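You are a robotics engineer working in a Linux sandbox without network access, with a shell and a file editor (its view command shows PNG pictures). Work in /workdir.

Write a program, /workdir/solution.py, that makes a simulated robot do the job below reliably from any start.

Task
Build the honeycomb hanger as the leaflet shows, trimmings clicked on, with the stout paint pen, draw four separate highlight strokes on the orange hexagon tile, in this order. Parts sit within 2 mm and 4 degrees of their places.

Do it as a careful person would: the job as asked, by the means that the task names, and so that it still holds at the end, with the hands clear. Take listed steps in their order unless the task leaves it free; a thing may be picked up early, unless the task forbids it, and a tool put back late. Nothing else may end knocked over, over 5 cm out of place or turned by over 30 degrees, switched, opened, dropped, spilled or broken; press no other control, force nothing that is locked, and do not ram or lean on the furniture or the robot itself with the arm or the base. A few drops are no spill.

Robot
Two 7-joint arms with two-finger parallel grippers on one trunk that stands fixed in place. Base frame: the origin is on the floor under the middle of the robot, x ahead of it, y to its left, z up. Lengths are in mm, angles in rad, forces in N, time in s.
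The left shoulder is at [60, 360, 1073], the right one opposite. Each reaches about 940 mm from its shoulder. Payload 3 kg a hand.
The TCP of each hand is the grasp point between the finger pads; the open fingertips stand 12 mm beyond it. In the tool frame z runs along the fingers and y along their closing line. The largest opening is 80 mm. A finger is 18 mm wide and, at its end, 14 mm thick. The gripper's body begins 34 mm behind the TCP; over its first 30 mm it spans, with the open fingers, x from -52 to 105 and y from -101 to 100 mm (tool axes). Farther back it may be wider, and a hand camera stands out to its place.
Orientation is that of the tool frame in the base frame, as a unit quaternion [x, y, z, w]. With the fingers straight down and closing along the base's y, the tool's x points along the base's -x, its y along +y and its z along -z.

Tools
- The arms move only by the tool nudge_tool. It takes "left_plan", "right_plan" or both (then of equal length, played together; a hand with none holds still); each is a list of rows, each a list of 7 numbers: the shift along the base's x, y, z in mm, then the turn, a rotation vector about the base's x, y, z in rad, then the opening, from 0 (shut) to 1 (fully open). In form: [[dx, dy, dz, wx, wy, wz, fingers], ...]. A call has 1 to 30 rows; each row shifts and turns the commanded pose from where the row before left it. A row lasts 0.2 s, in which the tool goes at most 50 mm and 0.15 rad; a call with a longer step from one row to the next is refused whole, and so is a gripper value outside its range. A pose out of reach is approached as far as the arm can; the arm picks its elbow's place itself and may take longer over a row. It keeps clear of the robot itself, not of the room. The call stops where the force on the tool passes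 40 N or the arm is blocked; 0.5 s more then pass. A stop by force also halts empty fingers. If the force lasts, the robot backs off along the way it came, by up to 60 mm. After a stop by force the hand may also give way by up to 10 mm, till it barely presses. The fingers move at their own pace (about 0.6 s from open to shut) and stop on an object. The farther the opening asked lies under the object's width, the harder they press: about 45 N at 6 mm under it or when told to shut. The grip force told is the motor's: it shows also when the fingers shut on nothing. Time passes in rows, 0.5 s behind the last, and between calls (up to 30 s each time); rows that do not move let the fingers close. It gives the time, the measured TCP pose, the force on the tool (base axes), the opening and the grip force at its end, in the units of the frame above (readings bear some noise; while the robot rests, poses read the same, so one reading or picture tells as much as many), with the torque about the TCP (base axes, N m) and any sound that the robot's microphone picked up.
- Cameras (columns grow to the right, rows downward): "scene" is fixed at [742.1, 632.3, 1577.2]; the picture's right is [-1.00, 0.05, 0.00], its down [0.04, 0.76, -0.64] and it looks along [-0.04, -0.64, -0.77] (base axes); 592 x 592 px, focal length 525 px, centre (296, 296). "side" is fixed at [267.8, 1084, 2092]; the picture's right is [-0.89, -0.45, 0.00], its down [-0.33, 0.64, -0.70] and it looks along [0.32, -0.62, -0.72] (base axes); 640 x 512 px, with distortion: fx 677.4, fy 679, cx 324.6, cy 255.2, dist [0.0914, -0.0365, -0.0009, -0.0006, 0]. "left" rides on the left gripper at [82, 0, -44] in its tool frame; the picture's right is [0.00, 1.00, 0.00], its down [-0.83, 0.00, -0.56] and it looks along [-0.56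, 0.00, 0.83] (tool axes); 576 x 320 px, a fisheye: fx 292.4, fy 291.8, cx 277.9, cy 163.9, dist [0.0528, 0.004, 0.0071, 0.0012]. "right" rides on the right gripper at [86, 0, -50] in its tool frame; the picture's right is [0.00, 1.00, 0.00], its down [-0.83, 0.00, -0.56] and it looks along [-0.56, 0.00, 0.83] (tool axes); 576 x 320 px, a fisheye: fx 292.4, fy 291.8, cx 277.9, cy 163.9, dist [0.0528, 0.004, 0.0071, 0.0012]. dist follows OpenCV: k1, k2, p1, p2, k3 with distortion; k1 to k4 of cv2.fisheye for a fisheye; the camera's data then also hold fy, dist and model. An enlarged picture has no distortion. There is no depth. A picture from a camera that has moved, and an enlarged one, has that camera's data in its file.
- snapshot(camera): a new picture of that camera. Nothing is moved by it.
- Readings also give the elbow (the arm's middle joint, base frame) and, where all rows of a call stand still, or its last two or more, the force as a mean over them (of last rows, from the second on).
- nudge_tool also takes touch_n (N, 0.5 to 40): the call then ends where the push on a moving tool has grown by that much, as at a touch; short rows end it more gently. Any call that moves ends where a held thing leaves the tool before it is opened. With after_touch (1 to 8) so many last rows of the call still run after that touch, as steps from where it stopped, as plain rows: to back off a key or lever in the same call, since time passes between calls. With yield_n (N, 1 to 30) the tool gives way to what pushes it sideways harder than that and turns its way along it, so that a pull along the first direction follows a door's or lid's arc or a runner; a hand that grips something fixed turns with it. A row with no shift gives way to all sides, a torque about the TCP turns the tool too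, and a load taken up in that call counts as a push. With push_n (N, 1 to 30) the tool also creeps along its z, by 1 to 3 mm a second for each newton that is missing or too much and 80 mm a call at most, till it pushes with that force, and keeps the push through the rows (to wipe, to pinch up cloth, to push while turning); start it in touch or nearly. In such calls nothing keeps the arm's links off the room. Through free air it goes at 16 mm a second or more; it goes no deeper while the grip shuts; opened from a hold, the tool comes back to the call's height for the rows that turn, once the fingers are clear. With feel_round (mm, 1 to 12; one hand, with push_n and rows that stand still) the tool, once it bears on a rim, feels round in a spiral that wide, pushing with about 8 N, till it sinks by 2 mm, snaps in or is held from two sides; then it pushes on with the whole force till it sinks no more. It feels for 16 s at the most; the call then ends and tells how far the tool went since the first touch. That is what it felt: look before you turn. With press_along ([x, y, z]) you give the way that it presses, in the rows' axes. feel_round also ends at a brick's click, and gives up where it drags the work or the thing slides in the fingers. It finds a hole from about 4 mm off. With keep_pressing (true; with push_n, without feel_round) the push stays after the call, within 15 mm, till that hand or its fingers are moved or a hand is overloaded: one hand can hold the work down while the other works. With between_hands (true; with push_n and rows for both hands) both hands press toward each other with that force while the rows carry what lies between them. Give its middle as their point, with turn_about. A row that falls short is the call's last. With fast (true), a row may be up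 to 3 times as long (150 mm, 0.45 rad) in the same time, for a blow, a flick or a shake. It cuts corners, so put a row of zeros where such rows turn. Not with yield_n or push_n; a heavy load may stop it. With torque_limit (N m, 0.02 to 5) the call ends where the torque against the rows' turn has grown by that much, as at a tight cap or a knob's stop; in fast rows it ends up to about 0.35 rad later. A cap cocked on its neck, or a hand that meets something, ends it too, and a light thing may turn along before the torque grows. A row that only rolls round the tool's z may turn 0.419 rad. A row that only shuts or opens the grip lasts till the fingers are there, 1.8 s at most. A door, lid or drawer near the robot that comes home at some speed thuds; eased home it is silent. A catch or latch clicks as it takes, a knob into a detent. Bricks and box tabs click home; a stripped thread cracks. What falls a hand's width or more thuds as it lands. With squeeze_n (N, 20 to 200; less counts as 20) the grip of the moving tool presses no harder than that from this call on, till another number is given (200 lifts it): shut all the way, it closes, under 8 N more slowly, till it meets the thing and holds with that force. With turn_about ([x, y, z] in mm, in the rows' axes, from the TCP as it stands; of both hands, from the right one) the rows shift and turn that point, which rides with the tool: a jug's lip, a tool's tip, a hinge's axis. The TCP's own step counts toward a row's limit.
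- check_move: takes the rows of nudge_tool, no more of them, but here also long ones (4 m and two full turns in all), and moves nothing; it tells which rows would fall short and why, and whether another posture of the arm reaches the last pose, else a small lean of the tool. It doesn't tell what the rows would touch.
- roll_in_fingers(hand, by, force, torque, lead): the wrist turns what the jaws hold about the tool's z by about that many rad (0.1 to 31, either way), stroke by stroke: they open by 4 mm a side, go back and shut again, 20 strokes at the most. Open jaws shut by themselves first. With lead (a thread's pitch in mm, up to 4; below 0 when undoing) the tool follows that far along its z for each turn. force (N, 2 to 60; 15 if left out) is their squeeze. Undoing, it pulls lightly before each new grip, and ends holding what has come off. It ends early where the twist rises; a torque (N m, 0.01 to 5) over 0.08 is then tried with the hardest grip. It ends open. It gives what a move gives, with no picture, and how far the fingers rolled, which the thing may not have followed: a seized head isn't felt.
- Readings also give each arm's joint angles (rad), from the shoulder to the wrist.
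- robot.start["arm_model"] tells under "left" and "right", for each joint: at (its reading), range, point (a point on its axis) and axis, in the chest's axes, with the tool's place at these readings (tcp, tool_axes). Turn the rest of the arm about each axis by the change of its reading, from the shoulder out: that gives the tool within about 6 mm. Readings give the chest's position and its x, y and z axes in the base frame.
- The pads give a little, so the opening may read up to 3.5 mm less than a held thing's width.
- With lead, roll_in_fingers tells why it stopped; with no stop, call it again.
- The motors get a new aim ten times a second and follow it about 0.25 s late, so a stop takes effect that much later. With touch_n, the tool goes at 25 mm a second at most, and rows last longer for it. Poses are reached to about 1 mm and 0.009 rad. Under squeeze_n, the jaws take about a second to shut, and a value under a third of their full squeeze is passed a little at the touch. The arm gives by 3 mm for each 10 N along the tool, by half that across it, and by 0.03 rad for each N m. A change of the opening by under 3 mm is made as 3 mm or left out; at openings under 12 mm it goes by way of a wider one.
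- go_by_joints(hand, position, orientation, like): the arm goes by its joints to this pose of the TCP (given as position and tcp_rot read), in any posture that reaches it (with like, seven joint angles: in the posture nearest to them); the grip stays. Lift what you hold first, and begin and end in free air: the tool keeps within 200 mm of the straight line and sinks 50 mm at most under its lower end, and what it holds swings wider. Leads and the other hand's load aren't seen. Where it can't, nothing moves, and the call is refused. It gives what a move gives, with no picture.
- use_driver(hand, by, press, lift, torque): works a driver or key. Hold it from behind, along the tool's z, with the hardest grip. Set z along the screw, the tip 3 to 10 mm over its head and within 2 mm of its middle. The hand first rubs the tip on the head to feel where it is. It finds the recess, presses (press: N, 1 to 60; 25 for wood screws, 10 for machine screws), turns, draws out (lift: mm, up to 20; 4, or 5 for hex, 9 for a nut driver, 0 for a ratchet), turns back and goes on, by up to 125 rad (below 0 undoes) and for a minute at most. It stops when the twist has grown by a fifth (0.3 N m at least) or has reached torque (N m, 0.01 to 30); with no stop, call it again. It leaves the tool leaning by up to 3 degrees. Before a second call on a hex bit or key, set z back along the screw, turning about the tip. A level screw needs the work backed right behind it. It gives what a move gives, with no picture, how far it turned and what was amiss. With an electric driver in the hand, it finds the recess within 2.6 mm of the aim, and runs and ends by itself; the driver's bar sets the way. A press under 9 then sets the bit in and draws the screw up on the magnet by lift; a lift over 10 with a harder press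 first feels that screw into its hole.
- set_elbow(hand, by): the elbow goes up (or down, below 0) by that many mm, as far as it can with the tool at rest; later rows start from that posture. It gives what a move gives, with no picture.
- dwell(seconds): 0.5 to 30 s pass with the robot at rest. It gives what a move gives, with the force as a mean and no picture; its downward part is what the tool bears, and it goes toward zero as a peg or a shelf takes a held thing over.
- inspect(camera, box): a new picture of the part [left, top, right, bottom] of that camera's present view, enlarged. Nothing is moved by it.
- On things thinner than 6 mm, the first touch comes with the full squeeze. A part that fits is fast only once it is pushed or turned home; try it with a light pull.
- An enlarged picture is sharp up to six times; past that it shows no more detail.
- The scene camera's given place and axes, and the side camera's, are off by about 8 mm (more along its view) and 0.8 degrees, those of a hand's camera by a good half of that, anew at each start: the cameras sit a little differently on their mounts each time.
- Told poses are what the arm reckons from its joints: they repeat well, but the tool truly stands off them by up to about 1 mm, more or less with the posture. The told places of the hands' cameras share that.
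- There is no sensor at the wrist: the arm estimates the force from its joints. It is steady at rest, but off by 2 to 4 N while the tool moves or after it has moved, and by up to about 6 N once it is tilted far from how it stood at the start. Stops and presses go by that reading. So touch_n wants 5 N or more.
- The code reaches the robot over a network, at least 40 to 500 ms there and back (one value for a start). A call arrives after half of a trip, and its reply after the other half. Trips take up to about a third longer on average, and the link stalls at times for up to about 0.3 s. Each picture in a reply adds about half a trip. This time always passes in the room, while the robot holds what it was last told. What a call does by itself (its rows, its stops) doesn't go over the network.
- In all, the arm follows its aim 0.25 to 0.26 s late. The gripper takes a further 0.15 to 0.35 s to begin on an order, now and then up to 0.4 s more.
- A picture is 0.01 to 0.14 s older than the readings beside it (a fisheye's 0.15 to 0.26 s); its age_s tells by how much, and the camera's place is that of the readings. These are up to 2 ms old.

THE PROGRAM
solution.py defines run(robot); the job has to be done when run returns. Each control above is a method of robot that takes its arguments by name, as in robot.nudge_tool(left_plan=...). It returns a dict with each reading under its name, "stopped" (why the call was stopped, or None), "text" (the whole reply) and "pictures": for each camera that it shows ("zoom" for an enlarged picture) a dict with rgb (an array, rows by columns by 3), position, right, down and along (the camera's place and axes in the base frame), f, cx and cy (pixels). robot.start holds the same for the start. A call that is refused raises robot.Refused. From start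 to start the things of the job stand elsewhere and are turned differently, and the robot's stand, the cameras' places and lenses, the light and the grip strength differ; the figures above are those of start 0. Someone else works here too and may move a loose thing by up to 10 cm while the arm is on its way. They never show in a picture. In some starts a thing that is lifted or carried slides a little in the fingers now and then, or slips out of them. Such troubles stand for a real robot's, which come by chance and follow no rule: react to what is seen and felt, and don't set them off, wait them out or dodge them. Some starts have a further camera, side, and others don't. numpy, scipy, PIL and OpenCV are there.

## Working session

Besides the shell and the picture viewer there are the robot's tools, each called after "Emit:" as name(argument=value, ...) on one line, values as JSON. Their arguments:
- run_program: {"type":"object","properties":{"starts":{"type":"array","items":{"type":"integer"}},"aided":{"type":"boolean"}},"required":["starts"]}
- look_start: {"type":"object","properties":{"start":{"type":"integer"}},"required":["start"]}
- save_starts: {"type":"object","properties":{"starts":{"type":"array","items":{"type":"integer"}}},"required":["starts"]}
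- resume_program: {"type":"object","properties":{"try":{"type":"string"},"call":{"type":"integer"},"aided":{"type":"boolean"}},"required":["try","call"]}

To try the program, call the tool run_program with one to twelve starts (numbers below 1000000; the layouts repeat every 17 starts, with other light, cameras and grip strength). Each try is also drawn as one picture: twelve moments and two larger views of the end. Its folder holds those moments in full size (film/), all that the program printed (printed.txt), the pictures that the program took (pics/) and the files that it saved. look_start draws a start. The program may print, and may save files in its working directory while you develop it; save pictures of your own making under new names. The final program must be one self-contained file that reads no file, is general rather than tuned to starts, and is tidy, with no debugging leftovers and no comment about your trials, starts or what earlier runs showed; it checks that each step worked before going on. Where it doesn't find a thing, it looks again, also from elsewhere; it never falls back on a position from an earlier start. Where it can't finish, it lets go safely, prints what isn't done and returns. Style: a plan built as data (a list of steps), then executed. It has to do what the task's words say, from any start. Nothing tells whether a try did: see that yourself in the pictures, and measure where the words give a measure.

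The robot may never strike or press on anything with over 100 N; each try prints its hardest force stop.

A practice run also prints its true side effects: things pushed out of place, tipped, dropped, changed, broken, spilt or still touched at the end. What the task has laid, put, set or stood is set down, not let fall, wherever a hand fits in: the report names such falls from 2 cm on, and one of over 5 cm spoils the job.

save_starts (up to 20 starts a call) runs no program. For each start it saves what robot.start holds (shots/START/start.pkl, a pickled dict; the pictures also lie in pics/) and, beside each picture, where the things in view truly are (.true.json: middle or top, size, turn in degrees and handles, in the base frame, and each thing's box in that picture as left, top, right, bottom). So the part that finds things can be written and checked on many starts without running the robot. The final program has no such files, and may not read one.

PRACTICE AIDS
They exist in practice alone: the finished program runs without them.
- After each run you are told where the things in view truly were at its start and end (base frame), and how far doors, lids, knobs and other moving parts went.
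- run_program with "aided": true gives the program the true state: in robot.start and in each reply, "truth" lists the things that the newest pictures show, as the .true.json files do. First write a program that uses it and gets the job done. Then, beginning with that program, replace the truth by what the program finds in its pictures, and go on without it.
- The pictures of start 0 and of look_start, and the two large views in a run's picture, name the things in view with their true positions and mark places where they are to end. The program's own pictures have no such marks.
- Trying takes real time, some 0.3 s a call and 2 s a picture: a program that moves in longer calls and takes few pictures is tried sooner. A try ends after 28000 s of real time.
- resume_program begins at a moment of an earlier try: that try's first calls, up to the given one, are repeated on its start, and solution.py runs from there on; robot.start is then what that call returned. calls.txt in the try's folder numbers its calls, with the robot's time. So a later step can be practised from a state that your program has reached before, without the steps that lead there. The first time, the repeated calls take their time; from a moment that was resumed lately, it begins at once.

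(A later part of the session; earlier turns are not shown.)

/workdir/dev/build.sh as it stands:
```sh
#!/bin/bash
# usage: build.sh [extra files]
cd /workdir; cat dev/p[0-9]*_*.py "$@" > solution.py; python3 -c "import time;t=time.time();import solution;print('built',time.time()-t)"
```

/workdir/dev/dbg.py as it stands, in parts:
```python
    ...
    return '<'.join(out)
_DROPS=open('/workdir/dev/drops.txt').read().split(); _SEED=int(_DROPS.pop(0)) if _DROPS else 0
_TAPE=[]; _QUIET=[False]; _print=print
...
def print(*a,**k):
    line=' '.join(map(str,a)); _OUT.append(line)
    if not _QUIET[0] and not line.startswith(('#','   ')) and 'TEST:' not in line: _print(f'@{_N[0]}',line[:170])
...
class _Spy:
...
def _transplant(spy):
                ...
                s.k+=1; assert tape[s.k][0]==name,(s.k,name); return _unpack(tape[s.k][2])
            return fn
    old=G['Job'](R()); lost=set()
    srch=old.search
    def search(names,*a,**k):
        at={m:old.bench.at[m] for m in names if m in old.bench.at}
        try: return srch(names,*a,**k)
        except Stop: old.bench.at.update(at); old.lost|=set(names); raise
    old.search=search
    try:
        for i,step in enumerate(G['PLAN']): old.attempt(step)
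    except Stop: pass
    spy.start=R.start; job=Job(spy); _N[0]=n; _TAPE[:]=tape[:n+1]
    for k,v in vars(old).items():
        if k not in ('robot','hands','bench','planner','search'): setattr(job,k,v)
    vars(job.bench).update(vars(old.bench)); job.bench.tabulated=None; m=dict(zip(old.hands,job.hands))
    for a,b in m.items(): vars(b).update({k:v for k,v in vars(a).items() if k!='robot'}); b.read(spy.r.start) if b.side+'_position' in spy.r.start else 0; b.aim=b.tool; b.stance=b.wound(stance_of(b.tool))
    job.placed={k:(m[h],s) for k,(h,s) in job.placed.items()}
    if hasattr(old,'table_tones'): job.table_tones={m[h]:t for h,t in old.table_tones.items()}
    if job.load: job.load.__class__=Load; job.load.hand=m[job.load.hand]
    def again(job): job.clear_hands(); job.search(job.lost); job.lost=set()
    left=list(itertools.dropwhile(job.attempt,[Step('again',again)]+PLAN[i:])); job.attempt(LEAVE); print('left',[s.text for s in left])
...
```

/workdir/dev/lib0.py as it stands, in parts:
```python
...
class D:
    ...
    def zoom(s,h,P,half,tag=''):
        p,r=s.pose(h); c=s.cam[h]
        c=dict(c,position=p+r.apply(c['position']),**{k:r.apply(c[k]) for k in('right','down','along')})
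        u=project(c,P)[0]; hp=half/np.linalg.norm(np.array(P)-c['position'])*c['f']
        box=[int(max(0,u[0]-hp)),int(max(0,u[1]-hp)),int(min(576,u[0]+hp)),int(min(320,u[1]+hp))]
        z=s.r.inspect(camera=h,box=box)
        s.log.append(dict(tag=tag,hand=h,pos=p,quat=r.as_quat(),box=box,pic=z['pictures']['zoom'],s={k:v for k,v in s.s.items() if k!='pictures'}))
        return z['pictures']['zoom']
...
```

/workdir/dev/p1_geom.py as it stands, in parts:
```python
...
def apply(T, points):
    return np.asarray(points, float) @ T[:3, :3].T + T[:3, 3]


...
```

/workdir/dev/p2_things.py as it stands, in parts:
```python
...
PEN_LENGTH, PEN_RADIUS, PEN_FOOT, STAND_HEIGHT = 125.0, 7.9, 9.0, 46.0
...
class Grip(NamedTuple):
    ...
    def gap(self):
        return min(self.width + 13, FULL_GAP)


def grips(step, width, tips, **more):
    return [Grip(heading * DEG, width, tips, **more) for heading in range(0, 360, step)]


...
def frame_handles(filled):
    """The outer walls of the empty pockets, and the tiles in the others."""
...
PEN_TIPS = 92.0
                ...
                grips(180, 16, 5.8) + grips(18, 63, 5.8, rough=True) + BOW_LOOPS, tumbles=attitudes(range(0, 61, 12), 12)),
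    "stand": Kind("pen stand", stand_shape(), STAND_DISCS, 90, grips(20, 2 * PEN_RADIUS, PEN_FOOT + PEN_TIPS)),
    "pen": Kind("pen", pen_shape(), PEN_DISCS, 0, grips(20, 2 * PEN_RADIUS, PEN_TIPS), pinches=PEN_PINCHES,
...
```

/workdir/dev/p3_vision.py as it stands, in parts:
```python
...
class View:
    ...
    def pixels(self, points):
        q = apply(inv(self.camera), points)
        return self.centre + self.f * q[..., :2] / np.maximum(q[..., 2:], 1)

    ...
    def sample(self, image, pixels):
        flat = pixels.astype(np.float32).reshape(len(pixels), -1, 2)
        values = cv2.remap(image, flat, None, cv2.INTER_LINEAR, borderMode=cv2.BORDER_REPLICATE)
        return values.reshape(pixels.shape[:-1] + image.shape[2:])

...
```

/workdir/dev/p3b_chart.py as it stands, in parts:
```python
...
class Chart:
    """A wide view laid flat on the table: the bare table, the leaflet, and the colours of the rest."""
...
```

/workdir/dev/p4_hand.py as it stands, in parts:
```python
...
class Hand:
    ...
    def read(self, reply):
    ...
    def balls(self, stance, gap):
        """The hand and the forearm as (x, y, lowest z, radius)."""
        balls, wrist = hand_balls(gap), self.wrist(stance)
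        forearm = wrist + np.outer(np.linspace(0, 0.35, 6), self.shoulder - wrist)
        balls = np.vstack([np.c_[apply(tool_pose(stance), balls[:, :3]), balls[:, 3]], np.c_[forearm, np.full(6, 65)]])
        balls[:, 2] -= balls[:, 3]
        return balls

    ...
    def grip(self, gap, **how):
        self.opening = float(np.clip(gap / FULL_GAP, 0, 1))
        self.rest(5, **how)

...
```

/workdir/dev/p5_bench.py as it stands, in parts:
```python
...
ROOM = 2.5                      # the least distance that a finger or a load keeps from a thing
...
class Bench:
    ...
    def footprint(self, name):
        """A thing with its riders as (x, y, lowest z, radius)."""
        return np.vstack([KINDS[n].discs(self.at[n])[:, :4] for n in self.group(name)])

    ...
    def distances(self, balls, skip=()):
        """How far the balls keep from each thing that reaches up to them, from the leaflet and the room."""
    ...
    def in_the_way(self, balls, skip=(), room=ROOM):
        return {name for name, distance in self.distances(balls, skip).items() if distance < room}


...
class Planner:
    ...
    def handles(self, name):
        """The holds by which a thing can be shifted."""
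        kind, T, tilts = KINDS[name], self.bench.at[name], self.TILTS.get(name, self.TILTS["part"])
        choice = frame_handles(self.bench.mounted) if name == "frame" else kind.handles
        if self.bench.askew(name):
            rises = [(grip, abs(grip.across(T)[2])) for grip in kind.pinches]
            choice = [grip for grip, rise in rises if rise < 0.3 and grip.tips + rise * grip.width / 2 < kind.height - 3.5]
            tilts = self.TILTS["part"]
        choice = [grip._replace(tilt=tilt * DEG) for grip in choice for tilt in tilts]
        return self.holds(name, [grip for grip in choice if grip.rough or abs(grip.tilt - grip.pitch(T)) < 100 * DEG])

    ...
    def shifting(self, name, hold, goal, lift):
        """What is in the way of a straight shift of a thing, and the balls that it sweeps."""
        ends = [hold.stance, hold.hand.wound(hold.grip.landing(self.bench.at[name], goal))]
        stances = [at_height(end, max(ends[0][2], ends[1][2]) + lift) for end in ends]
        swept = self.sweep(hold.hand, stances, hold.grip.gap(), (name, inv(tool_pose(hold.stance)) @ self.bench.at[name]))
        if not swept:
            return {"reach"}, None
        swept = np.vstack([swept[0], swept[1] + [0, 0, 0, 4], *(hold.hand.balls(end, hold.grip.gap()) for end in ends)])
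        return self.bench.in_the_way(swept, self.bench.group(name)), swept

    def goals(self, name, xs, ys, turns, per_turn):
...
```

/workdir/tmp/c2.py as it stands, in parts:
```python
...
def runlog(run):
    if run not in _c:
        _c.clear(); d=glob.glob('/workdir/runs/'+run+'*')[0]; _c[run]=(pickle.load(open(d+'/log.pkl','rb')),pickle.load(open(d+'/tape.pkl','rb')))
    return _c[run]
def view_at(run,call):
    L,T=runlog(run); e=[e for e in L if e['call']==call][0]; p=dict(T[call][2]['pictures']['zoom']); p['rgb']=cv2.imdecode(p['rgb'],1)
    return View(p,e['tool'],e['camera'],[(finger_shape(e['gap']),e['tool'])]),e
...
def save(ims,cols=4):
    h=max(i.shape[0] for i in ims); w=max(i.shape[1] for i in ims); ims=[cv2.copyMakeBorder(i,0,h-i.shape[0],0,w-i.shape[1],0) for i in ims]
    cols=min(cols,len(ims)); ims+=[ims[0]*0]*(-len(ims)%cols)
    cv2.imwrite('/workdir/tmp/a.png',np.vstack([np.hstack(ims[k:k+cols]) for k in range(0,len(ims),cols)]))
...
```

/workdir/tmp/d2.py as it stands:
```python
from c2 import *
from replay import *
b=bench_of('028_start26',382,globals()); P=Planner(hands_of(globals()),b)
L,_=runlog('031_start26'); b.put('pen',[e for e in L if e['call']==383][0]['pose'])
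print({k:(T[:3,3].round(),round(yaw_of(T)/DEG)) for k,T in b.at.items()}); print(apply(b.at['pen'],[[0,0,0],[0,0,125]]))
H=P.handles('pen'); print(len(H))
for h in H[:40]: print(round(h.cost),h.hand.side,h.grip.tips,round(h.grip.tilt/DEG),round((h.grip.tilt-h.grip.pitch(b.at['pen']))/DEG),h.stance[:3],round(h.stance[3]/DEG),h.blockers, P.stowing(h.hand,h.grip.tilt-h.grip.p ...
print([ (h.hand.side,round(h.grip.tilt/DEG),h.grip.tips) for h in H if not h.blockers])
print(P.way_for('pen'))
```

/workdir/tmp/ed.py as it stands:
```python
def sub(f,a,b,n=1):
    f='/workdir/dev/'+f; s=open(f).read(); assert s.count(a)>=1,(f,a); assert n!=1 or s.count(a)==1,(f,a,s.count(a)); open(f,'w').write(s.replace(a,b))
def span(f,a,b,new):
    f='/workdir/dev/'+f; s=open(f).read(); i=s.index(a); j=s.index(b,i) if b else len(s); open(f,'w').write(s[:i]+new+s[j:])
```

```bash
cd /workdir/tmp && python3 - <<'EOF'
from ed import *
f='p5_bench.py'
sub(f,'''        swept = np.vstack([swept[0], swept[1] + [0, 0, 0, 4], *(hold.hand.balls(end, hold.grip.gap()) for end in ends)])
        return self.bench.in_the_way(swept, self.bench.group(name)), swept
''','''        hand = np.vstack([swept[0], *(hold.hand.balls(end, hold.grip.gap()) for end in ends)])
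        load, group = swept[1] + [0, 0, 0, 4], self.bench.group(name)
        before = self.bench.distances(load[:len(self.bench.footprint(name))], group)
        neared = {other for other, distance in self.bench.distances(load, group).items()
                  if distance < min(ROOM, before.get(other, np.inf) - 1)}
        return self.bench.in_the_way(hand, group) | neared, np.vstack([hand, load])
''')
sub(f,'''        choice = frame_handles(self.bench.mounted) if name == "frame" else kind.handles
''','''        choice = frame_handles(self.bench.mounted) if name == "frame" else kind.handles
        if name == "stand" and "pen" not in self.bench.group(name):
            choice = kind.pinches
''')
sub('p2_things.py','''STAND_DISCS, 90, grips(20, 2 * PEN_RADIUS, PEN_FOOT + PEN_TIPS)),''','''STAND_DISCS, 90, grips(20, 2 * PEN_RADIUS, PEN_FOOT + PEN_TIPS),
                  pinches=grips(90, 60, 28)),''')
EOF
python3 d2.py | tail -4; cd ..; dev/build.sh dev/dbg.py
```

```text
Move(name='pen', hold=Hold(cost=np.float64(150.38749139409438), hand=<c2.Hand object at 0x7efdbc5bdd30>, grip=Grip(heading=-1.5707963267948966, width=15.8, tips=32, x=0.0, y=0.0, tilt=0.0, rough=False), stance=array([536.36, -79.36, 754.91,  -0.41,   0.  ]), blockers=set()), goal=array([[ -0.36,  -0.  ,   0.93, 601.73],
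       [  0.93,  -0.  ,   0.36, 102.41],
       [  0.  ,   1.  ,   0.  , 747.84],
       [  0.  ,   0.  ,   0.  ,   1.  ]]), lift=48)
built 0.2891380786895752
```

Emit:
resume_program(try="028_start26", call=380, aided=true)

```text
start 26: the program crashed; ended at 860 s after 15 calls; force stops 0; side effects: none; picture: runs/032_start26/film.png
truly, at the start (base frame, mm): honeycomb frame middle [734.0, 28.0, 753.0], turned -59.0 degrees; teal hexagon tile middle [851.0, -398.0, 747.0], turned -86.0 degrees; orange hexagon tile middle [608.0, 239.0, 747.0], turned -172.0 degrees; white hexagon tile middle [758.0, 362.0, 747.0], turned 123.0 degrees; red bead middle [740.0, 205.0, 747.0], turned 23.0 degrees; small sunflower middle [617.0, -218.0, 747.0], turned 85.0 degrees; gingham bow middle [922.0, -239.0, 748.0], turned 45.0 degrees; resin bee middle [641.0, 337.0, 747.0], turned -179.0 degrees; stout paint pen middle [748.0, -247.0, 811.0], turned -97.0 degrees
truly, at the end (base frame, mm): honeycomb frame middle [685.0, -11.0, 753.0], turned -60.0 degrees; teal hexagon tile middle [638.0, 31.0, 753.0], turned 1.0 degrees; orange hexagon tile middle [639.0, -37.0, 753.0], turned -59.0 degrees; white hexagon tile middle [698.0, -71.0, 753.0], turned 120.0 degrees; red bead middle [658.0, -26.0, 767.0], turned 23.0 degrees; small sunflower middle [698.0, -71.0, 768.0], turned 85.0 degrees; gingham bow middle [696.0, -3.0, 768.0], turned -61.0 degrees; resin bee middle [639.0, 31.0, 768.0], turned -60.0 degrees; stout paint pen middle [660.0, 125.0, 748.0], turned -68.0 degrees; pen stand middle [628.0, -148.0, 763.0], turned -82.0 degrees; leaflet middle [1026.0, 56.0, 873.0], turned -91.0 degrees
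Traceback (most recent call last):
  File "solution.py", line 2016, in run
    try: (_transplant if robot.start['t']>0 and len(open('/workdir/dev/resume.txt').read().split())==3 else _run)(_Spy(robot))
         ~~~~~~~~~~~~~~~~~~~~~~~~~~~~~~~~~~~~~~~~~~~~~~~~~~~~~~~~~~~~~~~~~~~~~~~~~~~~~~~~~~~~~~~~~~~~~~~~~~~~~~~~^^^^^^^^^^^^^
  File "solution.py", line 2014, in _transplant
    left=list(itertools.dropwhile(job.attempt,[Step('again',again)]+PLAN[i:])); job.attempt(LEAVE); print('left',[s.text for s in left])
  File "solution.py", line 1842, in attempt
    step.action(self, *step.arguments)
    ~~~~~~~~~~~^^^^^^^^^^^^^^^^^^^^^^^
  File "solution.py", line 1728, in draw
    self.return_pen()
    ~~~~~~~~~~~~~~~^^
  File "solution.py", line 1764, in return_pen
    self.pick_up_pen()
    ~~~~~~~~~~~~~~~~^^
  File "solution.py", line 1755, in pick_up_pen
    self.make_way(move)
    ~~~~~~~~~~~~~^^^^^^
  File "solution.py", line 1517, in make_way
    self.shift(move)
    ~~~~~~~~~~^^^^^^
  File "solution.py", line 1975, in _logged_shift
    print(f"   MOVE {m.name} {m.hold.hand.side} heading{m.hold.stance[3]/DEG:.0f} {m.hold.grip} lift{m.lift} -> {m.goal[:3,3]}"); _shift(self, m)
                                                                                                                                  ~~~~~~^^^^^^^^^
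  File "solution.py", line 1510, in shift
    self.find_again(hand, name)
    ~~~~~~~~~~~~~~~^^^^^^^^^^^^
  File "solution.py", line 1448, in find_again
    if not (name in self.fallen and self.sight_fallen(hand, name, KINDS[name].middle(self.bench.at[name]))):
                                    ~~~~~~~~~~~~~~~~~^^^^^^^^^^^^^^^^^^^^^^^^^^^^^^^^^^^^^^^^^^^^^^^^^^^^^
  File "solution.py", line 1968, in _logged_sf
    t0=_time.process_time(); ok=_sf(self, hand, name, point); e=_LOG[-1]; T=self.bench.at.get(name) if ok else None; t=_TRUTH.get(name)
                                ~~~^^^^^^^^^^^^^^^^^^^^^^^^^
  File "solution.py", line 1324, in sight_fallen
    seen = tinted(view, self.table_tones[hand], name, best.pose) and self.note(name, best, 0.66)
                        ~~~~~~~~~~~~~~~~^^^^^^
KeyError: <<run_path>.Hand object at 0x7f4cc5d8bb60>
```

```bash
cd /workdir && grep "FALLEN\|MOVE\|^[a-z]" runs/032_start26/debug.txt | cut -c1-220 | head -40
```

```text
#383 L1 FALLEN pick_out_stray<search<again r pen at [590. -99. 740.] mid [559.7 -89.6 747.9] yaw66 lean90 true ([559.0, -89.0, 748.0], -114.0, 90, [738.0, 757.0]) 3.8s
   MOVE pen left heading-24 Grip(heading=-1.5707963267948966, width=15.8, tips=32, x=0.0, y=0.0, tilt=0.0, rough=False) lift48 -> [601.72 102.41 747.84]
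```

```bash
cd /workdir && python3 - <<'EOF'
s=open('dev/dbg.py').read()
s=s.replace("    old.search=search\n","""    old.search=search; ov=old.overlook; tones={}
    def overlook(h,l):
        c=ov(h,l); tones[h]=Chart(c.view,740).table_tone; return c
    old.overlook=overlook
""").replace("'planner','search')","'planner','search','overlook')").replace("    if hasattr(old,'table_tones'): job.table_tones={m[h]:t for h,t in old.table_tones.items()}","    job.table_tones={m[h]:t for h,t in tones.items()}")
open('dev/dbg.py','w').write(s)
EOF
dev/build.sh dev/dbg.py
```

```text
built 0.4087483882904053
```

Emit:
resume_program(try="028_start26", call=380, aided=true)

```text
start 26: the program ran to its end; ended at 1091 s after 119 calls; force stops 0; side effects: none; picture: runs/033_start26/film.png
truly, at the start (base frame, mm): honeycomb frame middle [734.0, 28.0, 753.0], turned -59.0 degrees; teal hexagon tile middle [851.0, -398.0, 747.0], turned -86.0 degrees; orange hexagon tile middle [608.0, 239.0, 747.0], turned -172.0 degrees; white hexagon tile middle [758.0, 362.0, 747.0], turned 123.0 degrees; red bead middle [740.0, 205.0, 747.0], turned 23.0 degrees; small sunflower middle [617.0, -218.0, 747.0], turned 85.0 degrees; gingham bow middle [922.0, -239.0, 748.0], turned 45.0 degrees; resin bee middle [641.0, 337.0, 747.0], turned -179.0 degrees; stout paint pen middle [748.0, -247.0, 811.0], turned -97.0 degrees
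truly, at the end (base frame, mm): honeycomb frame middle [685.0, -11.0, 753.0], turned -60.0 degrees; teal hexagon tile middle [639.0, 31.0, 753.0], turned 1.0 degrees; orange hexagon tile middle [640.0, -38.0, 753.0], turned -59.0 degrees; white hexagon tile middle [699.0, -71.0, 753.0], turned 121.0 degrees; red bead middle [658.0, -26.0, 767.0], turned 23.0 degrees; small sunflower middle [699.0, -71.0, 768.0], turned 85.0 degrees; gingham bow middle [697.0, -3.0, 768.0], turned -61.0 degrees; resin bee middle [639.0, 31.0, 768.0], turned -60.0 degrees; stout paint pen middle [748.0, -246.0, 812.0], turned -146.0 degrees; pen stand middle [746.0, -246.0, 763.0], turned -101.0 degrees
@499 left []
```

```bash
cd /workdir && grep "FALLEN\|MOVE\|^[a-z]" runs/033_start26/debug.txt | cut -c1-220 | head -40
```

```text
#383 L1 FALLEN pick_out_stray<search<again r pen at [590. -99. 740.] mid [559.7 -89.6 747.9] yaw66 lean90 true ([559.0, -89.0, 748.0], -114.0, 90, [738.0, 757.0]) 3.3s
   MOVE pen left heading-24 Grip(heading=-1.5707963267948966, width=15.8, tips=32, x=0.0, y=0.0, tilt=0.0, rough=False) lift48 -> [601.72 102.41 747.84]
#395 L4 FALLEN find_again<shift<_logged_shift l pen at [659. 125. 748.] mid [659.7 124.6 748.2] yaw111 lean90 true ([660.0, 125.0, 748.0], -69.0, 90, [738.0, 757.0]) 3.2s
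   MOVE stand right heading68 Grip(heading=1.0471975511965976, width=15.8, tips=101.0, x=0.0, y=0.0, tilt=0.0, rough=False) lift0 -> [ 748.24 -248.06  740.54]
left []
```

```bash
cd /workdir && python3 - <<'EOF'
s=open('dev/dbg.py').read()
s=s.replace("_DROPS=open('/workdir/dev/drops.txt').read().split()","_DROPS='@DROPS@'.split()")
open('dev/dbg.py','w').write(s)
EOF
cat > dev/build.sh <<'EOF'
#!/bin/bash
# usage: build.sh [extra files]
cd /workdir; cat dev/p[0-9]*_*.py "$@" | sed "s/@DROPS@/$(cat dev/drops.txt)/" > solution.py; python3 -c "import time;t=time.time();import solution;print('built',time.time()-t)"
EOF
cat dev/drops.txt; dev/build.sh dev/dbg.py; grep -n "_DROPS=" solution.py
```

```text
built 0.5364084243774414
1903:_DROPS=''.split(); _SEED=int(_DROPS.pop(0)) if _DROPS else 0
```

Emit:
run_program(starts=[51,52,53,54,55,56])

```text
start 51: the program ran to its end; ended at 483 s after 305 calls; force stops 0; side effects: none; picture: runs/034_start51/film.png
truly, at the start (base frame, mm): honeycomb frame middle [775.0, 27.0, 753.0], turned -138.0 degrees; teal hexagon tile middle [808.0, -455.0, 747.0], turned 72.0 degrees; orange hexagon tile middle [672.0, 268.0, 747.0], turned -52.0 degrees; white hexagon tile middle [856.0, 298.0, 747.0], turned -22.0 degrees; red bead middle [839.0, 191.0, 747.0], turned 76.0 degrees; small sunflower middle [808.0, -161.0, 747.0], turned -71.0 degrees; gingham bow middle [929.0, -320.0, 748.0], turned 37.0 degrees; resin bee middle [736.0, 346.0, 747.0], turned 31.0 degrees; stout paint pen middle [820.0, -327.0, 811.0], turned -101.0 degrees; pen stand middle [819.0, -327.0, 763.0], turned -101.0 degrees
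truly, at the end (base frame, mm): honeycomb frame middle [698.0, -31.0, 753.0], turned -126.0 degrees; teal hexagon tile middle [717.0, 28.0, 753.0], turned 54.0 degrees; orange hexagon tile middle [654.0, -1.0, 753.0], turned -125.0 degrees; white hexagon tile middle [648.0, -68.0, 753.0], turned -6.0 degrees; red bead middle [673.0, -13.0, 767.0], turned 71.0 degrees; small sunflower middle [648.0, -68.0, 768.0], turned -53.0 degrees; gingham bow middle [709.0, -39.0, 768.0], turned -126.0 degrees; resin bee middle [717.0, 27.0, 768.0], turned -126.0 degrees; stout paint pen middle [813.0, -333.0, 812.0], turned -105.0 degrees
@305 done

start 52: the program ran to its end; ended at 564 s after 345 calls; force stops 0; side effects: none; picture: runs/034_start52/film.png
truly, at the start (base frame, mm): honeycomb frame middle [743.0, 27.0, 753.0], turned -82.0 degrees; teal hexagon tile middle [648.0, -302.0, 747.0], turned 93.0 degrees; orange hexagon tile middle [692.0, 266.0, 747.0], turned 164.0 degrees; white hexagon tile middle [761.0, 362.0, 747.0], turned 64.0 degrees; red bead middle [718.0, 190.0, 747.0], turned -65.0 degrees; small sunflower middle [790.0, -200.0, 747.0], turned 29.0 degrees; gingham bow middle [702.0, -134.0, 748.0], turned 16.0 degrees; resin bee middle [823.0, 241.0, 747.0], turned 120.0 degrees; stout paint pen middle [816.0, -307.0, 811.0], turned -78.0 degrees; pen stand middle [816.0, -308.0, 763.0], turned -78.0 degrees
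truly, at the end (base frame, mm): honeycomb frame middle [702.0, 0.0, 753.0], turned -82.0 degrees; teal hexagon tile middle [675.0, 56.0, 753.0], turned 98.0 degrees; orange hexagon tile middle [650.0, -8.0, 753.0], turned -81.0 degrees; white hexagon tile middle [692.0, -61.0, 753.0], turned 38.0 degrees; red bead middle [672.0, -4.0, 767.0], turned -68.0 degrees; small sunflower middle [692.0, -61.0, 768.0], turned 61.0 degrees; gingham bow middle [716.0, 2.0, 768.0], turned -82.0 degrees; resin bee middle [675.0, 56.0, 768.0], turned -83.0 degrees; stout paint pen middle [817.0, -307.0, 812.0], turned -83.0 degrees
@59 lay the white tile into the frame: the fingers do not get down to the white tile
@196 click the bee on: the bee does not sit right on its peg
@345 done

start 53: the program ran to its end; ended at 455 s after 273 calls; force stops 0; side effects: none; picture: runs/034_start53/film.png
truly, at the start (base frame, mm): honeycomb frame middle [819.0, -61.0, 753.0], turned -97.0 degrees; teal hexagon tile middle [620.0, -8.0, 747.0], turned -45.0 degrees; orange hexagon tile middle [753.0, 400.0, 747.0], turned -147.0 degrees; white hexagon tile middle [601.0, 146.0, 747.0], turned -109.0 degrees; red bead middle [762.0, 266.0, 747.0], turned -141.0 degrees; small sunflower middle [697.0, 207.0, 747.0], turned -112.0 degrees; gingham bow middle [658.0, -138.0, 748.0], turned 22.0 degrees; resin bee middle [682.0, 296.0, 747.0], turned -14.0 degrees; stout paint pen middle [781.0, -257.0, 811.0], turned -129.0 degrees; pen stand middle [780.0, -257.0, 763.0], turned -129.0 degrees
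truly, at the end (base frame, mm): honeycomb frame middle [731.0, 56.0, 753.0], turned -98.0 degrees; teal hexagon tile middle [721.0, 117.0, 753.0], turned -38.0 degrees; orange hexagon tile middle [679.0, 63.0, 753.0], turned -98.0 degrees; white hexagon tile middle [704.0, 0.0, 753.0], turned -98.0 degrees; red bead middle [701.0, 60.0, 767.0], turned -133.0 degrees; small sunflower middle [705.0, 0.0, 768.0], turned -133.0 degrees; gingham bow middle [745.0, 54.0, 768.0], turned -97.0 degrees; resin bee middle [721.0, 117.0, 768.0], turned -98.0 degrees; stout paint pen middle [782.0, -257.0, 812.0], turned -129.0 degrees
@273 done

start 54: the program ran to its end; ended at 458 s after 293 calls; force stops 0; side effects: none; picture: runs/034_start54/film.png
truly, at the start (base frame, mm): honeycomb frame middle [822.0, -57.0, 753.0], turned -84.0 degrees; teal hexagon tile middle [762.0, -263.0, 747.0], turned 76.0 degrees; orange hexagon tile middle [682.0, 139.0, 747.0], turned -151.0 degrees; white hexagon tile middle [893.0, 158.0, 747.0], turned 109.0 degrees; red bead middle [630.0, -46.0, 747.0], turned 42.0 degrees; small sunflower middle [658.0, -259.0, 747.0], turned 66.0 degrees; gingham bow middle [849.0, -272.0, 748.0], turned 86.0 degrees; resin bee middle [644.0, -139.0, 747.0], turned 62.0 degrees; stout paint pen middle [822.0, -380.0, 811.0], turned -103.0 degrees; pen stand middle [821.0, -381.0, 763.0], turned -103.0 degrees
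truly, at the end (base frame, mm): honeycomb frame middle [746.0, -85.0, 753.0], turned -97.0 degrees; teal hexagon tile middle [734.0, -25.0, 753.0], turned 83.0 degrees; orange hexagon tile middle [693.0, -80.0, 753.0], turned -96.0 degrees; white hexagon tile middle [721.0, -142.0, 753.0], turned 83.0 degrees; red bead middle [715.0, -82.0, 767.0], turned 46.0 degrees; small sunflower middle [721.0, -142.0, 768.0], turned 84.0 degrees; gingham bow middle [760.0, -87.0, 768.0], turned -97.0 degrees; resin bee middle [734.0, -24.0, 768.0], turned -96.0 degrees; stout paint pen middle [822.0, -380.0, 812.0], turned -104.0 degrees
@58 lay the white tile into the frame: the left hand did not get there (out of reach)
@293 done

start 55: the program ran to its end; ended at 581 s after 335 calls; force stops 0; side effects: none; picture: runs/034_start55/film.png
truly, at the start (base frame, mm): honeycomb frame middle [781.0, 107.0, 753.0], turned -2.0 degrees; teal hexagon tile middle [713.0, -60.0, 747.0], turned 51.0 degrees; orange hexagon tile middle [911.0, 321.0, 747.0], turned -70.0 degrees; white hexagon tile middle [725.0, 315.0, 747.0], turned -73.0 degrees; red bead middle [772.0, 498.0, 747.0], turned 178.0 degrees; small sunflower middle [862.0, -81.0, 747.0], turned -36.0 degrees; gingham bow middle [618.0, -61.0, 748.0], turned 0.0 degrees; resin bee middle [805.0, 359.0, 747.0], turned -53.0 degrees; stout paint pen middle [697.0, -262.0, 811.0], turned -109.0 degrees; pen stand middle [696.0, -262.0, 763.0], turned -109.0 degrees
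truly, at the end (base frame, mm): honeycomb frame middle [732.0, 138.0, 753.0], turned -2.0 degrees; teal hexagon tile middle [672.0, 122.0, 753.0], turned 58.0 degrees; orange hexagon tile middle [731.0, 85.0, 753.0], turned -2.0 degrees; white hexagon tile middle [790.0, 117.0, 753.0], turned -62.0 degrees; red bead middle [731.0, 107.0, 767.0], turned 137.0 degrees; small sunflower middle [791.0, 117.0, 768.0], turned -38.0 degrees; gingham bow middle [733.0, 151.0, 768.0], turned -2.0 degrees; resin bee middle [673.0, 122.0, 768.0], turned -2.0 degrees; stout paint pen middle [696.0, -261.0, 812.0], turned -123.0 degrees; pen stand middle [696.0, -262.0, 763.0], turned -109.0 degrees
truly, parts that move: top drawer tower drawer slides from 0 (shut) to 304 (open) mm: 0 at the start, 0 to 0 on the way, 0 at the end
@198 click the bee on: the bee does not sit right on its peg
@335 done

start 56: the program ran to its end; ended at 506 s after 316 calls; force stops 0; side effects: none; picture: runs/034_start56/film.png
truly, at the start (base frame, mm): honeycomb frame middle [821.0, -96.0, 753.0], turned -94.0 degrees; teal hexagon tile middle [703.0, -341.0, 747.0], turned -89.0 degrees; orange hexagon tile middle [774.0, 299.0, 747.0], turned 7.0 degrees; white hexagon tile middle [789.0, 80.0, 747.0], turned -27.0 degrees; red bead middle [858.0, 155.0, 747.0], turned -45.0 degrees; small sunflower middle [642.0, -170.0, 747.0], turned -40.0 degrees; gingham bow middle [650.0, -83.0, 748.0], turned 139.0 degrees; resin bee middle [631.0, 44.0, 747.0], turned -144.0 degrees; stout paint pen middle [866.0, -356.0, 811.0], turned -128.0 degrees; pen stand middle [865.0, -356.0, 763.0], turned -128.0 degrees
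truly, at the end (base frame, mm): honeycomb frame middle [719.0, -24.0, 753.0], turned -105.0 degrees; teal hexagon tile middle [716.0, 38.0, 753.0], turned -105.0 degrees; orange hexagon tile middle [668.0, -10.0, 753.0], turned -105.0 degrees; white hexagon tile middle [685.0, -76.0, 753.0], turned 14.0 degrees; red bead middle [689.0, -16.0, 767.0], turned -50.0 degrees; small sunflower middle [685.0, -76.0, 768.0], turned -33.0 degrees; gingham bow middle [732.0, -28.0, 768.0], turned -106.0 degrees; resin bee middle [716.0, 38.0, 768.0], turned -105.0 degrees; stout paint pen middle [867.0, -356.0, 812.0], turned -134.0 degrees
@316 done
```

```bash
cd /workdir; ls runs/034_start52 runs/034_start52/film; sed -n '/^#5[4-9] /,/^#66 /p' runs/034_start52/debug.txt | cut -c1-220 | head -22; echo; sed -n '/^#5[4-9] /,/^#64 /p' runs/034_start54/debug.txt | cut -c1-220 | head -16; for r in 52:185 55:187; do echo; sed -n "/^#${r#*:} /,+13p" runs/034_start${r%:*}/debug.txt | cut -c1-200; done
```

```text
runs/034_start52:
calls.txt
debug.txt
film
film.png
log.pkl
pics
printed.txt
solution.py
tape.pkl

runs/034_start52/film:
00_0s.png
01_23s.png
02_49s.png
03_78s.png
04_102s.png
05_141s.png
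06_187s.png
07_236s.png
08_296s.png
09_371s.png
10_462s.png
11_564s.png
#54 L25 seated<mount<attempt l orange q0.99 n277 [647.3  -4.8 747. ] yaw-81.6 lean0.3 d0.6  0.1s
#55 t78 travel<take<fetch l 3r  -> [646.6  -4.7 915.3] [-21.7   0.3] gap 68.4 0 F [-0.9 -1.2 -0.3]  
#56 t81 travel<take<fetch l 14r  -> [764.3 364.  824.4] [-55.4  -0.1] gap 68.4 0 F [ 0.6 -0.2  0.3]  
#57 L26 sight<take<fetch l white q0.99 n351 [761.8 363.3 740.7] yaw4.5 lean0.4 d2.4  0.1s
#58 t82 take<fetch<place l 1r  -> [761.6 363.2 790. ] [-55.5  -0.1] gap 68.4 0 F [ 0.9 -0.1  0.1]  
#59 t85 take<fetch<place l 9r {'touch_n': 10} -> [762.8 363.  766.5] [-55.4   0.1] gap 68.4 0 F [ 0.5 -0.3  0.2] TOUCH 
lay the white tile into the frame: the fingers do not get down to the white tile
#60 t88 clear_hands<attempt<run l 10r  -> [762.7 363.3 915.4] [-55.3   0.1] gap 68.4 0 F [ 0.  -0.9  0.5]  
#61 t91 travel<take<fetch l 14r  -> [762.1 363.2 824.3] [-115.4    0. ] gap 68.4 0 F [ 0.5 -0.6 -1.4]  
#62 L27 sight<take<fetch l white q0.07 n351 [767.3 365.4 740.7] yaw5.7 lean0.1 d6.0  0.1s
#63 t92 travel<overlook<search l 3r  -> [762.2 363.3 915.5] [-115.3    0.1] gap 68.4 0 F [ 0.8 -1.5 -0.4]  
#64 t97 travel<overlook<search l 18r  -> [ 619.1  430.8 1090. ] [-0.  0.] gap 79.5 0 F [ 1.  -0.1 -0.5]  
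#66 L29 sight<sight_upright<pick_out l white q0.92 n351 [814.4 404.4 741. ] yaw5.9 lean0.4 d9.6  0.1s

#54 t78 travel<take<shift l 3r  -> [690.4 -75.5 915.3] [-36.2  -0.1] gap 68.4 0 F [-1.5  0.2 -1.4]  
#55 t84 travel<take<shift l 27r  -> [894.1 157.5 821.7] [169.5 -36.9] gap 68.4 0 F [-0.5 -1.1  0.8]  
#56 L26 sight<take<shift l white q0.97 n351 [891.9 158.5 739.2] yaw-10.7 lean0.4 d2.6  0.2s
#57 t84 take<shift<_logged_shift l 1r  -> [892.4 157.8 789.7] [169.5 -37.2] gap 68.4 0 F [-1.4 -0.9  0.5]  
#58 t85 take<shift<_logged_shift l 1r  -> [891.7 159.6 783.6] [169. -37.] gap 68.4 0 F [-0.8 -1.3  2. ]  
lay the white tile into the frame: the left hand did not get there (out of reach)
#59 t88 clear_hands<attempt<run l 9r  -> [891.2 159.6 915.3] [169.  -36.9] gap 68.4 0 F [ 0.3 -1.  -0.7]  
   MOVE white left heading-191 Grip(heading=3.141592653589793, width=55.3, tips=2.5, x=0.0, y=0.0, tilt=-0.6457718232379019, rough=False) lift0 -> [660.    75.   740.45]
#60 t91 travel<take<shift l 6r  -> [891.7 158.  822.2] [169.5 -37. ] gap 68.4 0 F [-0.9 -0.8  1.5]  
#61 L27 sight<take<shift l white q0.98 n351 [892.1 158.7 740. ] yaw-10.7 lean0.4 d0.9  0.1s
#62 t92 take<shift<_logged_shift l 1r  -> [892.4 158.2 786.2] [169.5 -36.7] gap 68.4 0 F [0.3 0.1 1.7]  
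#63 t94 take<shift<_logged_shift l 9r {'touch_n': 10} -> [892.6 158.4 756.7] [169.5 -36.8] gap 68.4 0 F [0.1 0.7 2.3]  
#64 L28 sight<take<shift l white q0.97 n334 [892.7 158.3 740.5] yaw-10.8 lean0.1 d0.8  0.1s

#185 t299 lower<thread<place l 15r {'touch_n': 8} -> [673.   57.7 776.6] [-80.   -0.4] gap 17.1 36 F [-1.2 -1.9  1.2] TOUCH 
#186 t303 lower<place<mount l 26r {'touch_n': 15} -> [673.2  57.5 776.4] [-80.3  -0.5] gap 17.1 37 F [-1.7 -1.3  1.9] TOUCH 
#187 t305 grip<let_go<place l 5r  -> [672.7  58.2 776. ] [-80.3  -0.5] gap 30.3 0 F [-1.4 -0.9 -0.1]  
#188 t306 let_go<place<mount l 6r  -> [672.   57.9 841.3] [-80.4  -0.4] gap 30.3 0 F [ 0.  -0.1  0.2]  
#189 L70 sight<sight_frame<seated l frame q0.95 n284 [682.2  -1.2 740.8] yaw-81.5 lean0.4 d1.4  0.1s
#190 L71 seated<mount<attempt l bee q0.98 n331 [672.9  57.6 762.5] yaw-77.9 lean0.4 d0.8  0.1s
#191 L72 sight<sight_frame<seated l frame q0.93 n358 [681.8  -1.1 740.6] yaw-81.5 lean0.4 d0.5  0.1s
#192 L73 seated<mount<attempt l bee q0.97 n331 [672.9  57.5 762.6] yaw-78.0 lean0.2 d0.6  0.1s
#193 t311 park<travel<hover l 15r  -> [ 450.5  400.2 1049.9] [ 0.2 -0.1] gap 30.3 0 F [-0.2 -0.1  0.8]  
#194 t315 travel<hover<seated r 17r  -> [673.3  57.9 840.1] [98.  -0.1] gap 39.9 0 F [ 0.2  1.5 -0.3]  
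#195 L74 sight<sight_frame<seated r frame q0.94 n214 [681.3  -2.7 740. ] yaw-81.5 lean0.1 d1.8  0.1s
#196 L75 seated<mount<attempt r bee q0.99 n340 [673.   55.7 762.9] yaw-77.9 lean0.3 d1.5  0.2s
click the bee on: the bee does not sit right on its peg
#197 t317 clear_hands<attempt<run r 5r  -> [673.3  57.9 915.6] [98.  -0.1] gap 39.9 0 F [-0.1  0.9 -1.8]  

#187 t321 lower<thread<place l 15r {'touch_n': 8} -> [668.9 122.  776.7] [-1.9 -0.1] gap 17.3 38 F [-0.6  0.7  1.6] TOUCH 
#188 t325 lower<place<mount l 26r {'touch_n': 15} -> [669.1 122.  776.7] [-1.9  0.1] gap 17.3 38 F [-1.1  0.2  1.5] TOUCH 
#189 t327 grip<let_go<place l 5r  -> [668.2 122.3 776.1] [-1.9  0.1] gap 30.2 0 F [-0.9 -0.6  1.3]  
#190 t329 let_go<place<mount l 6r  -> [668.2 122.6 840.8] [-1.9  0.1] gap 30.2 0 F [-1.4  1.5  1.5]  
#191 L69 sight<sight_frame<seated l frame q0.96 n288 [728.5 119.9 740.6] yaw-2.1 lean0.4 d1.5  0.1s
#192 L70 seated<mount<attempt l bee q0.98 n329 [668.8 122.1 762.6] yaw2.7 lean0.2 d1.0  0.1s
#193 L71 sight<sight_frame<seated l frame q0.90 n382 [728.5 119.8 740.7] yaw-2.1 lean0.4 d0.2  0.1s
#194 L72 seated<mount<attempt l bee q0.99 n329 [668.8 122.1 762.6] yaw2.7 lean0.2 d0.9  0.1s
#195 t332 travel<hover<seated l 2r  -> [668.5 122.3 916.9] [-1.9  0.1] gap 30.2 0 F [-0.2  0.6  0.6]  
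#196 t338 travel<hover<seated l 29r  -> [668.3 122.4 842.4] [177.4  -0.1] gap 40.1 0 F [-0.7  0.2  1.1]  
#197 L73 sight<sight_frame<seated l frame q0.98 n212 [728.2 119.5 740.3] yaw-2.2 lean0.3 d0.6  0.1s
#198 L74 seated<mount<attempt l bee q0.97 n342 [669.6 121.9 762.3] yaw2.5 lean0.3 d0.6  0.1s
click the bee on: the bee does not sit right on its peg
#199 t341 clear_hands<attempt<run l 5r  -> [668.6 122.5 915.5] [177.4   0.1] gap 40.1 0 F [ 0.1 -0.7  0.2]  
```

```bash
cd /workdir/tmp && cat > ends.py <<'EOF'
"""ends.py PREFIX...: the last view of the tile in each run, laid flat, side by side."""
from c2 import *
import sys
ims=[]
for d in sorted(sum((glob.glob('/workdir/runs/'+a+'*') for a in sys.argv[1:]),[])):
    run=os.path.basename(d); L,T=runlog(run); es=[e for e in L if e['tag'].startswith('picture<view_tile')]
    if not es: continue
    v,e=view_at(run,es[-1]['call']); P=e['pose']
    y,x=np.mgrid[36:-36:-.24,-36:36:.24]; im=v.sample(v.rgb,v.pixels(apply(P,np.dstack([x,y,0*x+14]))))[...,::-1].copy()
    cv2.putText(im,run[4:],(3,14),0,.5,(255,0,0),2); ims.append(im)
save(ims,4 if len(ims)>6 else 3)
EOF
python3 ends.py 034
```

```text
(no output)
```

View /workdir/tmp/a.png

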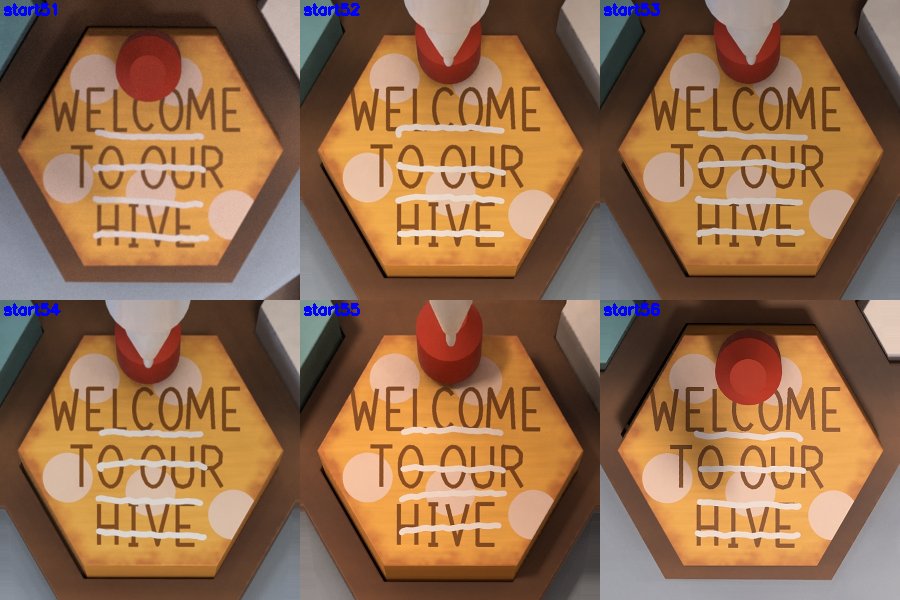

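```bash
cd /workdir && cat > tmp/clicks.py <<'EOF'
import glob,re,sys
for d in sorted(sum((glob.glob('/workdir/runs/'+a+'*') for a in sys.argv[1:]),[])):
    out=[]; name=None; fy=None
    for l in open(d+'/debug.txt'):
        m=re.search(r'measure_load<line_up<thread . (\w+)',l)
        if m and m[1]!=name: name=m[1]; out.append('|'+name+':') if name not in('orange','white','teal') else 0
        m=re.search(r' frame q\S+ n\d+ \[.*?\] yaw(\S+)',l)
        if m: fy=float(m[1])
        if name in('orange','white','teal',None): continue
        m=re.search(r"lower<(thread|place|press_home).*touch_n': (\d+)",l)
        if m: out.append(m[2]+('*' if 'snap' in l or 'click' in l else ''))
        m=re.search(r'seated<mount\S* . (\w+) q\S+ n\d+ \[.*?\] yaw(\S+)',l)
        if m and m[1]!='bead': P=36 if m[1]=='sunflower' else 360; out.append('(%.1f)'%((float(m[2])-fy+P/2)%P-P/2))
    print(d[-11:],' '.join(out))
EOF
python3 tmp/clicks.py 026 027 030 034; grep -h "lower<place" runs/034_start5[25]/debug.txt | cut -c1-200
```

```text
026_start34 |bead: 8 32* |sunflower: 8 32* (0.7) |bee: 8 32* (2.8) |bow: 8 8 32* (-0.2)
026_start35 |bead: 8 32* |sunflower: 8* (-0.1) |bee: 8 32* (0.0) |bow: 8 8 32* (0.0)
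026_start36 
026_start37 |bead: 8 32* |sunflower: 8 32* (-0.1) |bee: 8 32* (0.0) |bow: 8 32* (0.6)
026_start38 |bead: 8 32* |sunflower: 8 (0.4) |bee: 8 32* (-0.1) |bow: 8 8 32* (0.7)
026_start41 |bead: 8 32* |sunflower: 8 32* (3.1) |bee: 8 32* (-0.9) |bow: 8 8 8 8 32* (0.5)
027_start42 |bead: 8 15* |sunflower: 8 15 (-0.4) 32* (-0.4) |bee: 8 15 (4.5) (4.5) (4.9) 8 15 (0.4) 32* (0.4) |bow: 8* (-0.1)
030_start17 |sunflower: 8 15* (-0.5) |bee: 8 8 15 (0.4) 32* (0.5) |bow: 8 15 (-2.9) (-2.9) (-2.9) 8 15 (0.2) 32* (0.1)
034_start51 |bead: 8 15* |sunflower: 8 15 (0.5) 32* (0.4) |bee: 8 15* (0.0) |bow: 8* (-0.2)
034_start52 |bead: 8 15 32* |sunflower: 8 15 (-0.6) 32* (-1.0) |bee: 8 15 (3.6) (3.5) (3.6) 8 15 (-0.8) 32* (-0.9) |bow: 8 15 (-0.3) 32* (-0.4)
034_start53 |bead: 8 15 32* |sunflower: 8 15 (0.8) 32* (0.7) |bee: 8 15 (-0.4) 32* (-0.3) |bow: 8 15 (0.4) 32* (0.5)
034_start54 |bead: 8 15 32* |sunflower: 8 15 (0.3) 32* (0.7) |bee: 8 15 (-0.1) 32* (-0.1) |bow: 8 15 (-0.6) 32* (-0.7)
034_start55 |bead: 8 15* |sunflower: 8 15 (0.2) 32* (0.2) |bee: 8 15 (4.8) (4.8) (4.7) 8 15 (0.0) 32* (-0.2) |bow: 8 15 (0.6) 32* (0.7)
034_start56 |bead: 8 15* |sunflower: 8 15 (0.1) 32* (-0.1) |bee: 8 15 (0.3) 32* (0.1) |bow: 8 8 15 (-0.6) 32* (-0.7)
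#120 t191 lower<place<mount l 26r {'touch_n': 15} -> [668.9  -2.3 776.1] [-61.3   0.1] gap 13.8 37 F [ 0.3 -0.3  2.3] TOUCH 
#147 t234 lower<place<mount r 25r {'touch_n': 15} -> [689.5 -60.1 778.6] [-9.9  0.5] gap 13.8 37 F [0.6 1.5 1.6] TOUCH 
#186 t303 lower<place<mount l 26r {'touch_n': 15} -> [673.2  57.5 776.4] [-80.3  -0.5] gap 17.1 37 F [-1.7 -1.3  1.9] TOUCH 
#228 t369 lower<place<mount l 27r {'touch_n': 15} -> [674.1  56.5 776. ] [-80.5  -0.4] gap 17.7 37 F [ 0.4 -1.   1.5] TOUCH 
#269 t437 lower<place<mount r 25r {'touch_n': 15} -> [726.4   3.2 778.4] [97.9  0.2] gap 15.0 37 F [0.4 1.4 0.7] TOUCH 
#127 t209 lower<place<mount l 25r {'touch_n': 15} -> [724.8 108.2 774.6] [37.7  0.1] gap 13.9 39 F [-1.  -0.8  2.9] TOUCH heard: snap
#161 t278 lower<place<mount l 25r {'touch_n': 15} -> [784.9 118.3 777.7] [-74.    0.8] gap 13.9 38 F [ 0.6 -0.4  2.7] TOUCH 
#188 t325 lower<place<mount l 26r {'touch_n': 15} -> [669.1 122.  776.7] [-1.9  0.1] gap 17.3 38 F [-1.1  0.2  1.5] TOUCH 
#229 t395 lower<place<mount l 27r {'touch_n': 15} -> [671.1 122.  776. ] [-1.8 -0.3] gap 17.6 39 F [-2.1  0.   1.7] TOUCH 
#258 t441 lower<place<mount l 25r {'touch_n': 15} -> [732.9 162.8 778.5] [-1.7  0. ] gap 14.9 38 F [-0.6 -0.3  2.3] TOUCH 
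```

```bash
cd /workdir && ls runs/002_start1/pics runs/003_start0/pics | head -30; ls *.png tmp/*.png 2>/dev/null
```

```text
runs/002_start1/pics:
000_left.json
000_left.png
000_right.json
000_right.png
000_scene.json
000_scene.png
000_side.json
000_side.png

runs/003_start0/pics:
000_left.json
000_left.png
000_right.json
000_right.png
000_scene.json
000_scene.png
000_side.json
000_side.png
002_left.json
002_left.png
003_zoom.json
003_zoom.png
004_zoom.json
004_zoom.png
005_zoom.json
005_zoom.png
008_zoom.json
008_zoom.png
009_zoom.json
tmp/a.png
tmp/b.png
```

```bash
cd /workdir && python3 - <<'EOF'
import glob,cv2,numpy as np
fs=sorted(glob.glob('runs/00[34]_start0/pics/*zoom.png'))[:24]
ims=[]
for f in fs:
    im=cv2.resize(cv2.imread(f),(200,200)); cv2.putText(im,f[5:8]+f[-13:-9],(3,14),0,.5,(0,0,255),2); ims.append(im)
ims+=[ims[0]*0]*(-len(ims)%6)
cv2.imwrite('tmp/a.png',np.vstack([np.hstack(ims[k:k+6]) for k in range(0,len(ims),6)]))
EOF
```

```text
(no output)
```

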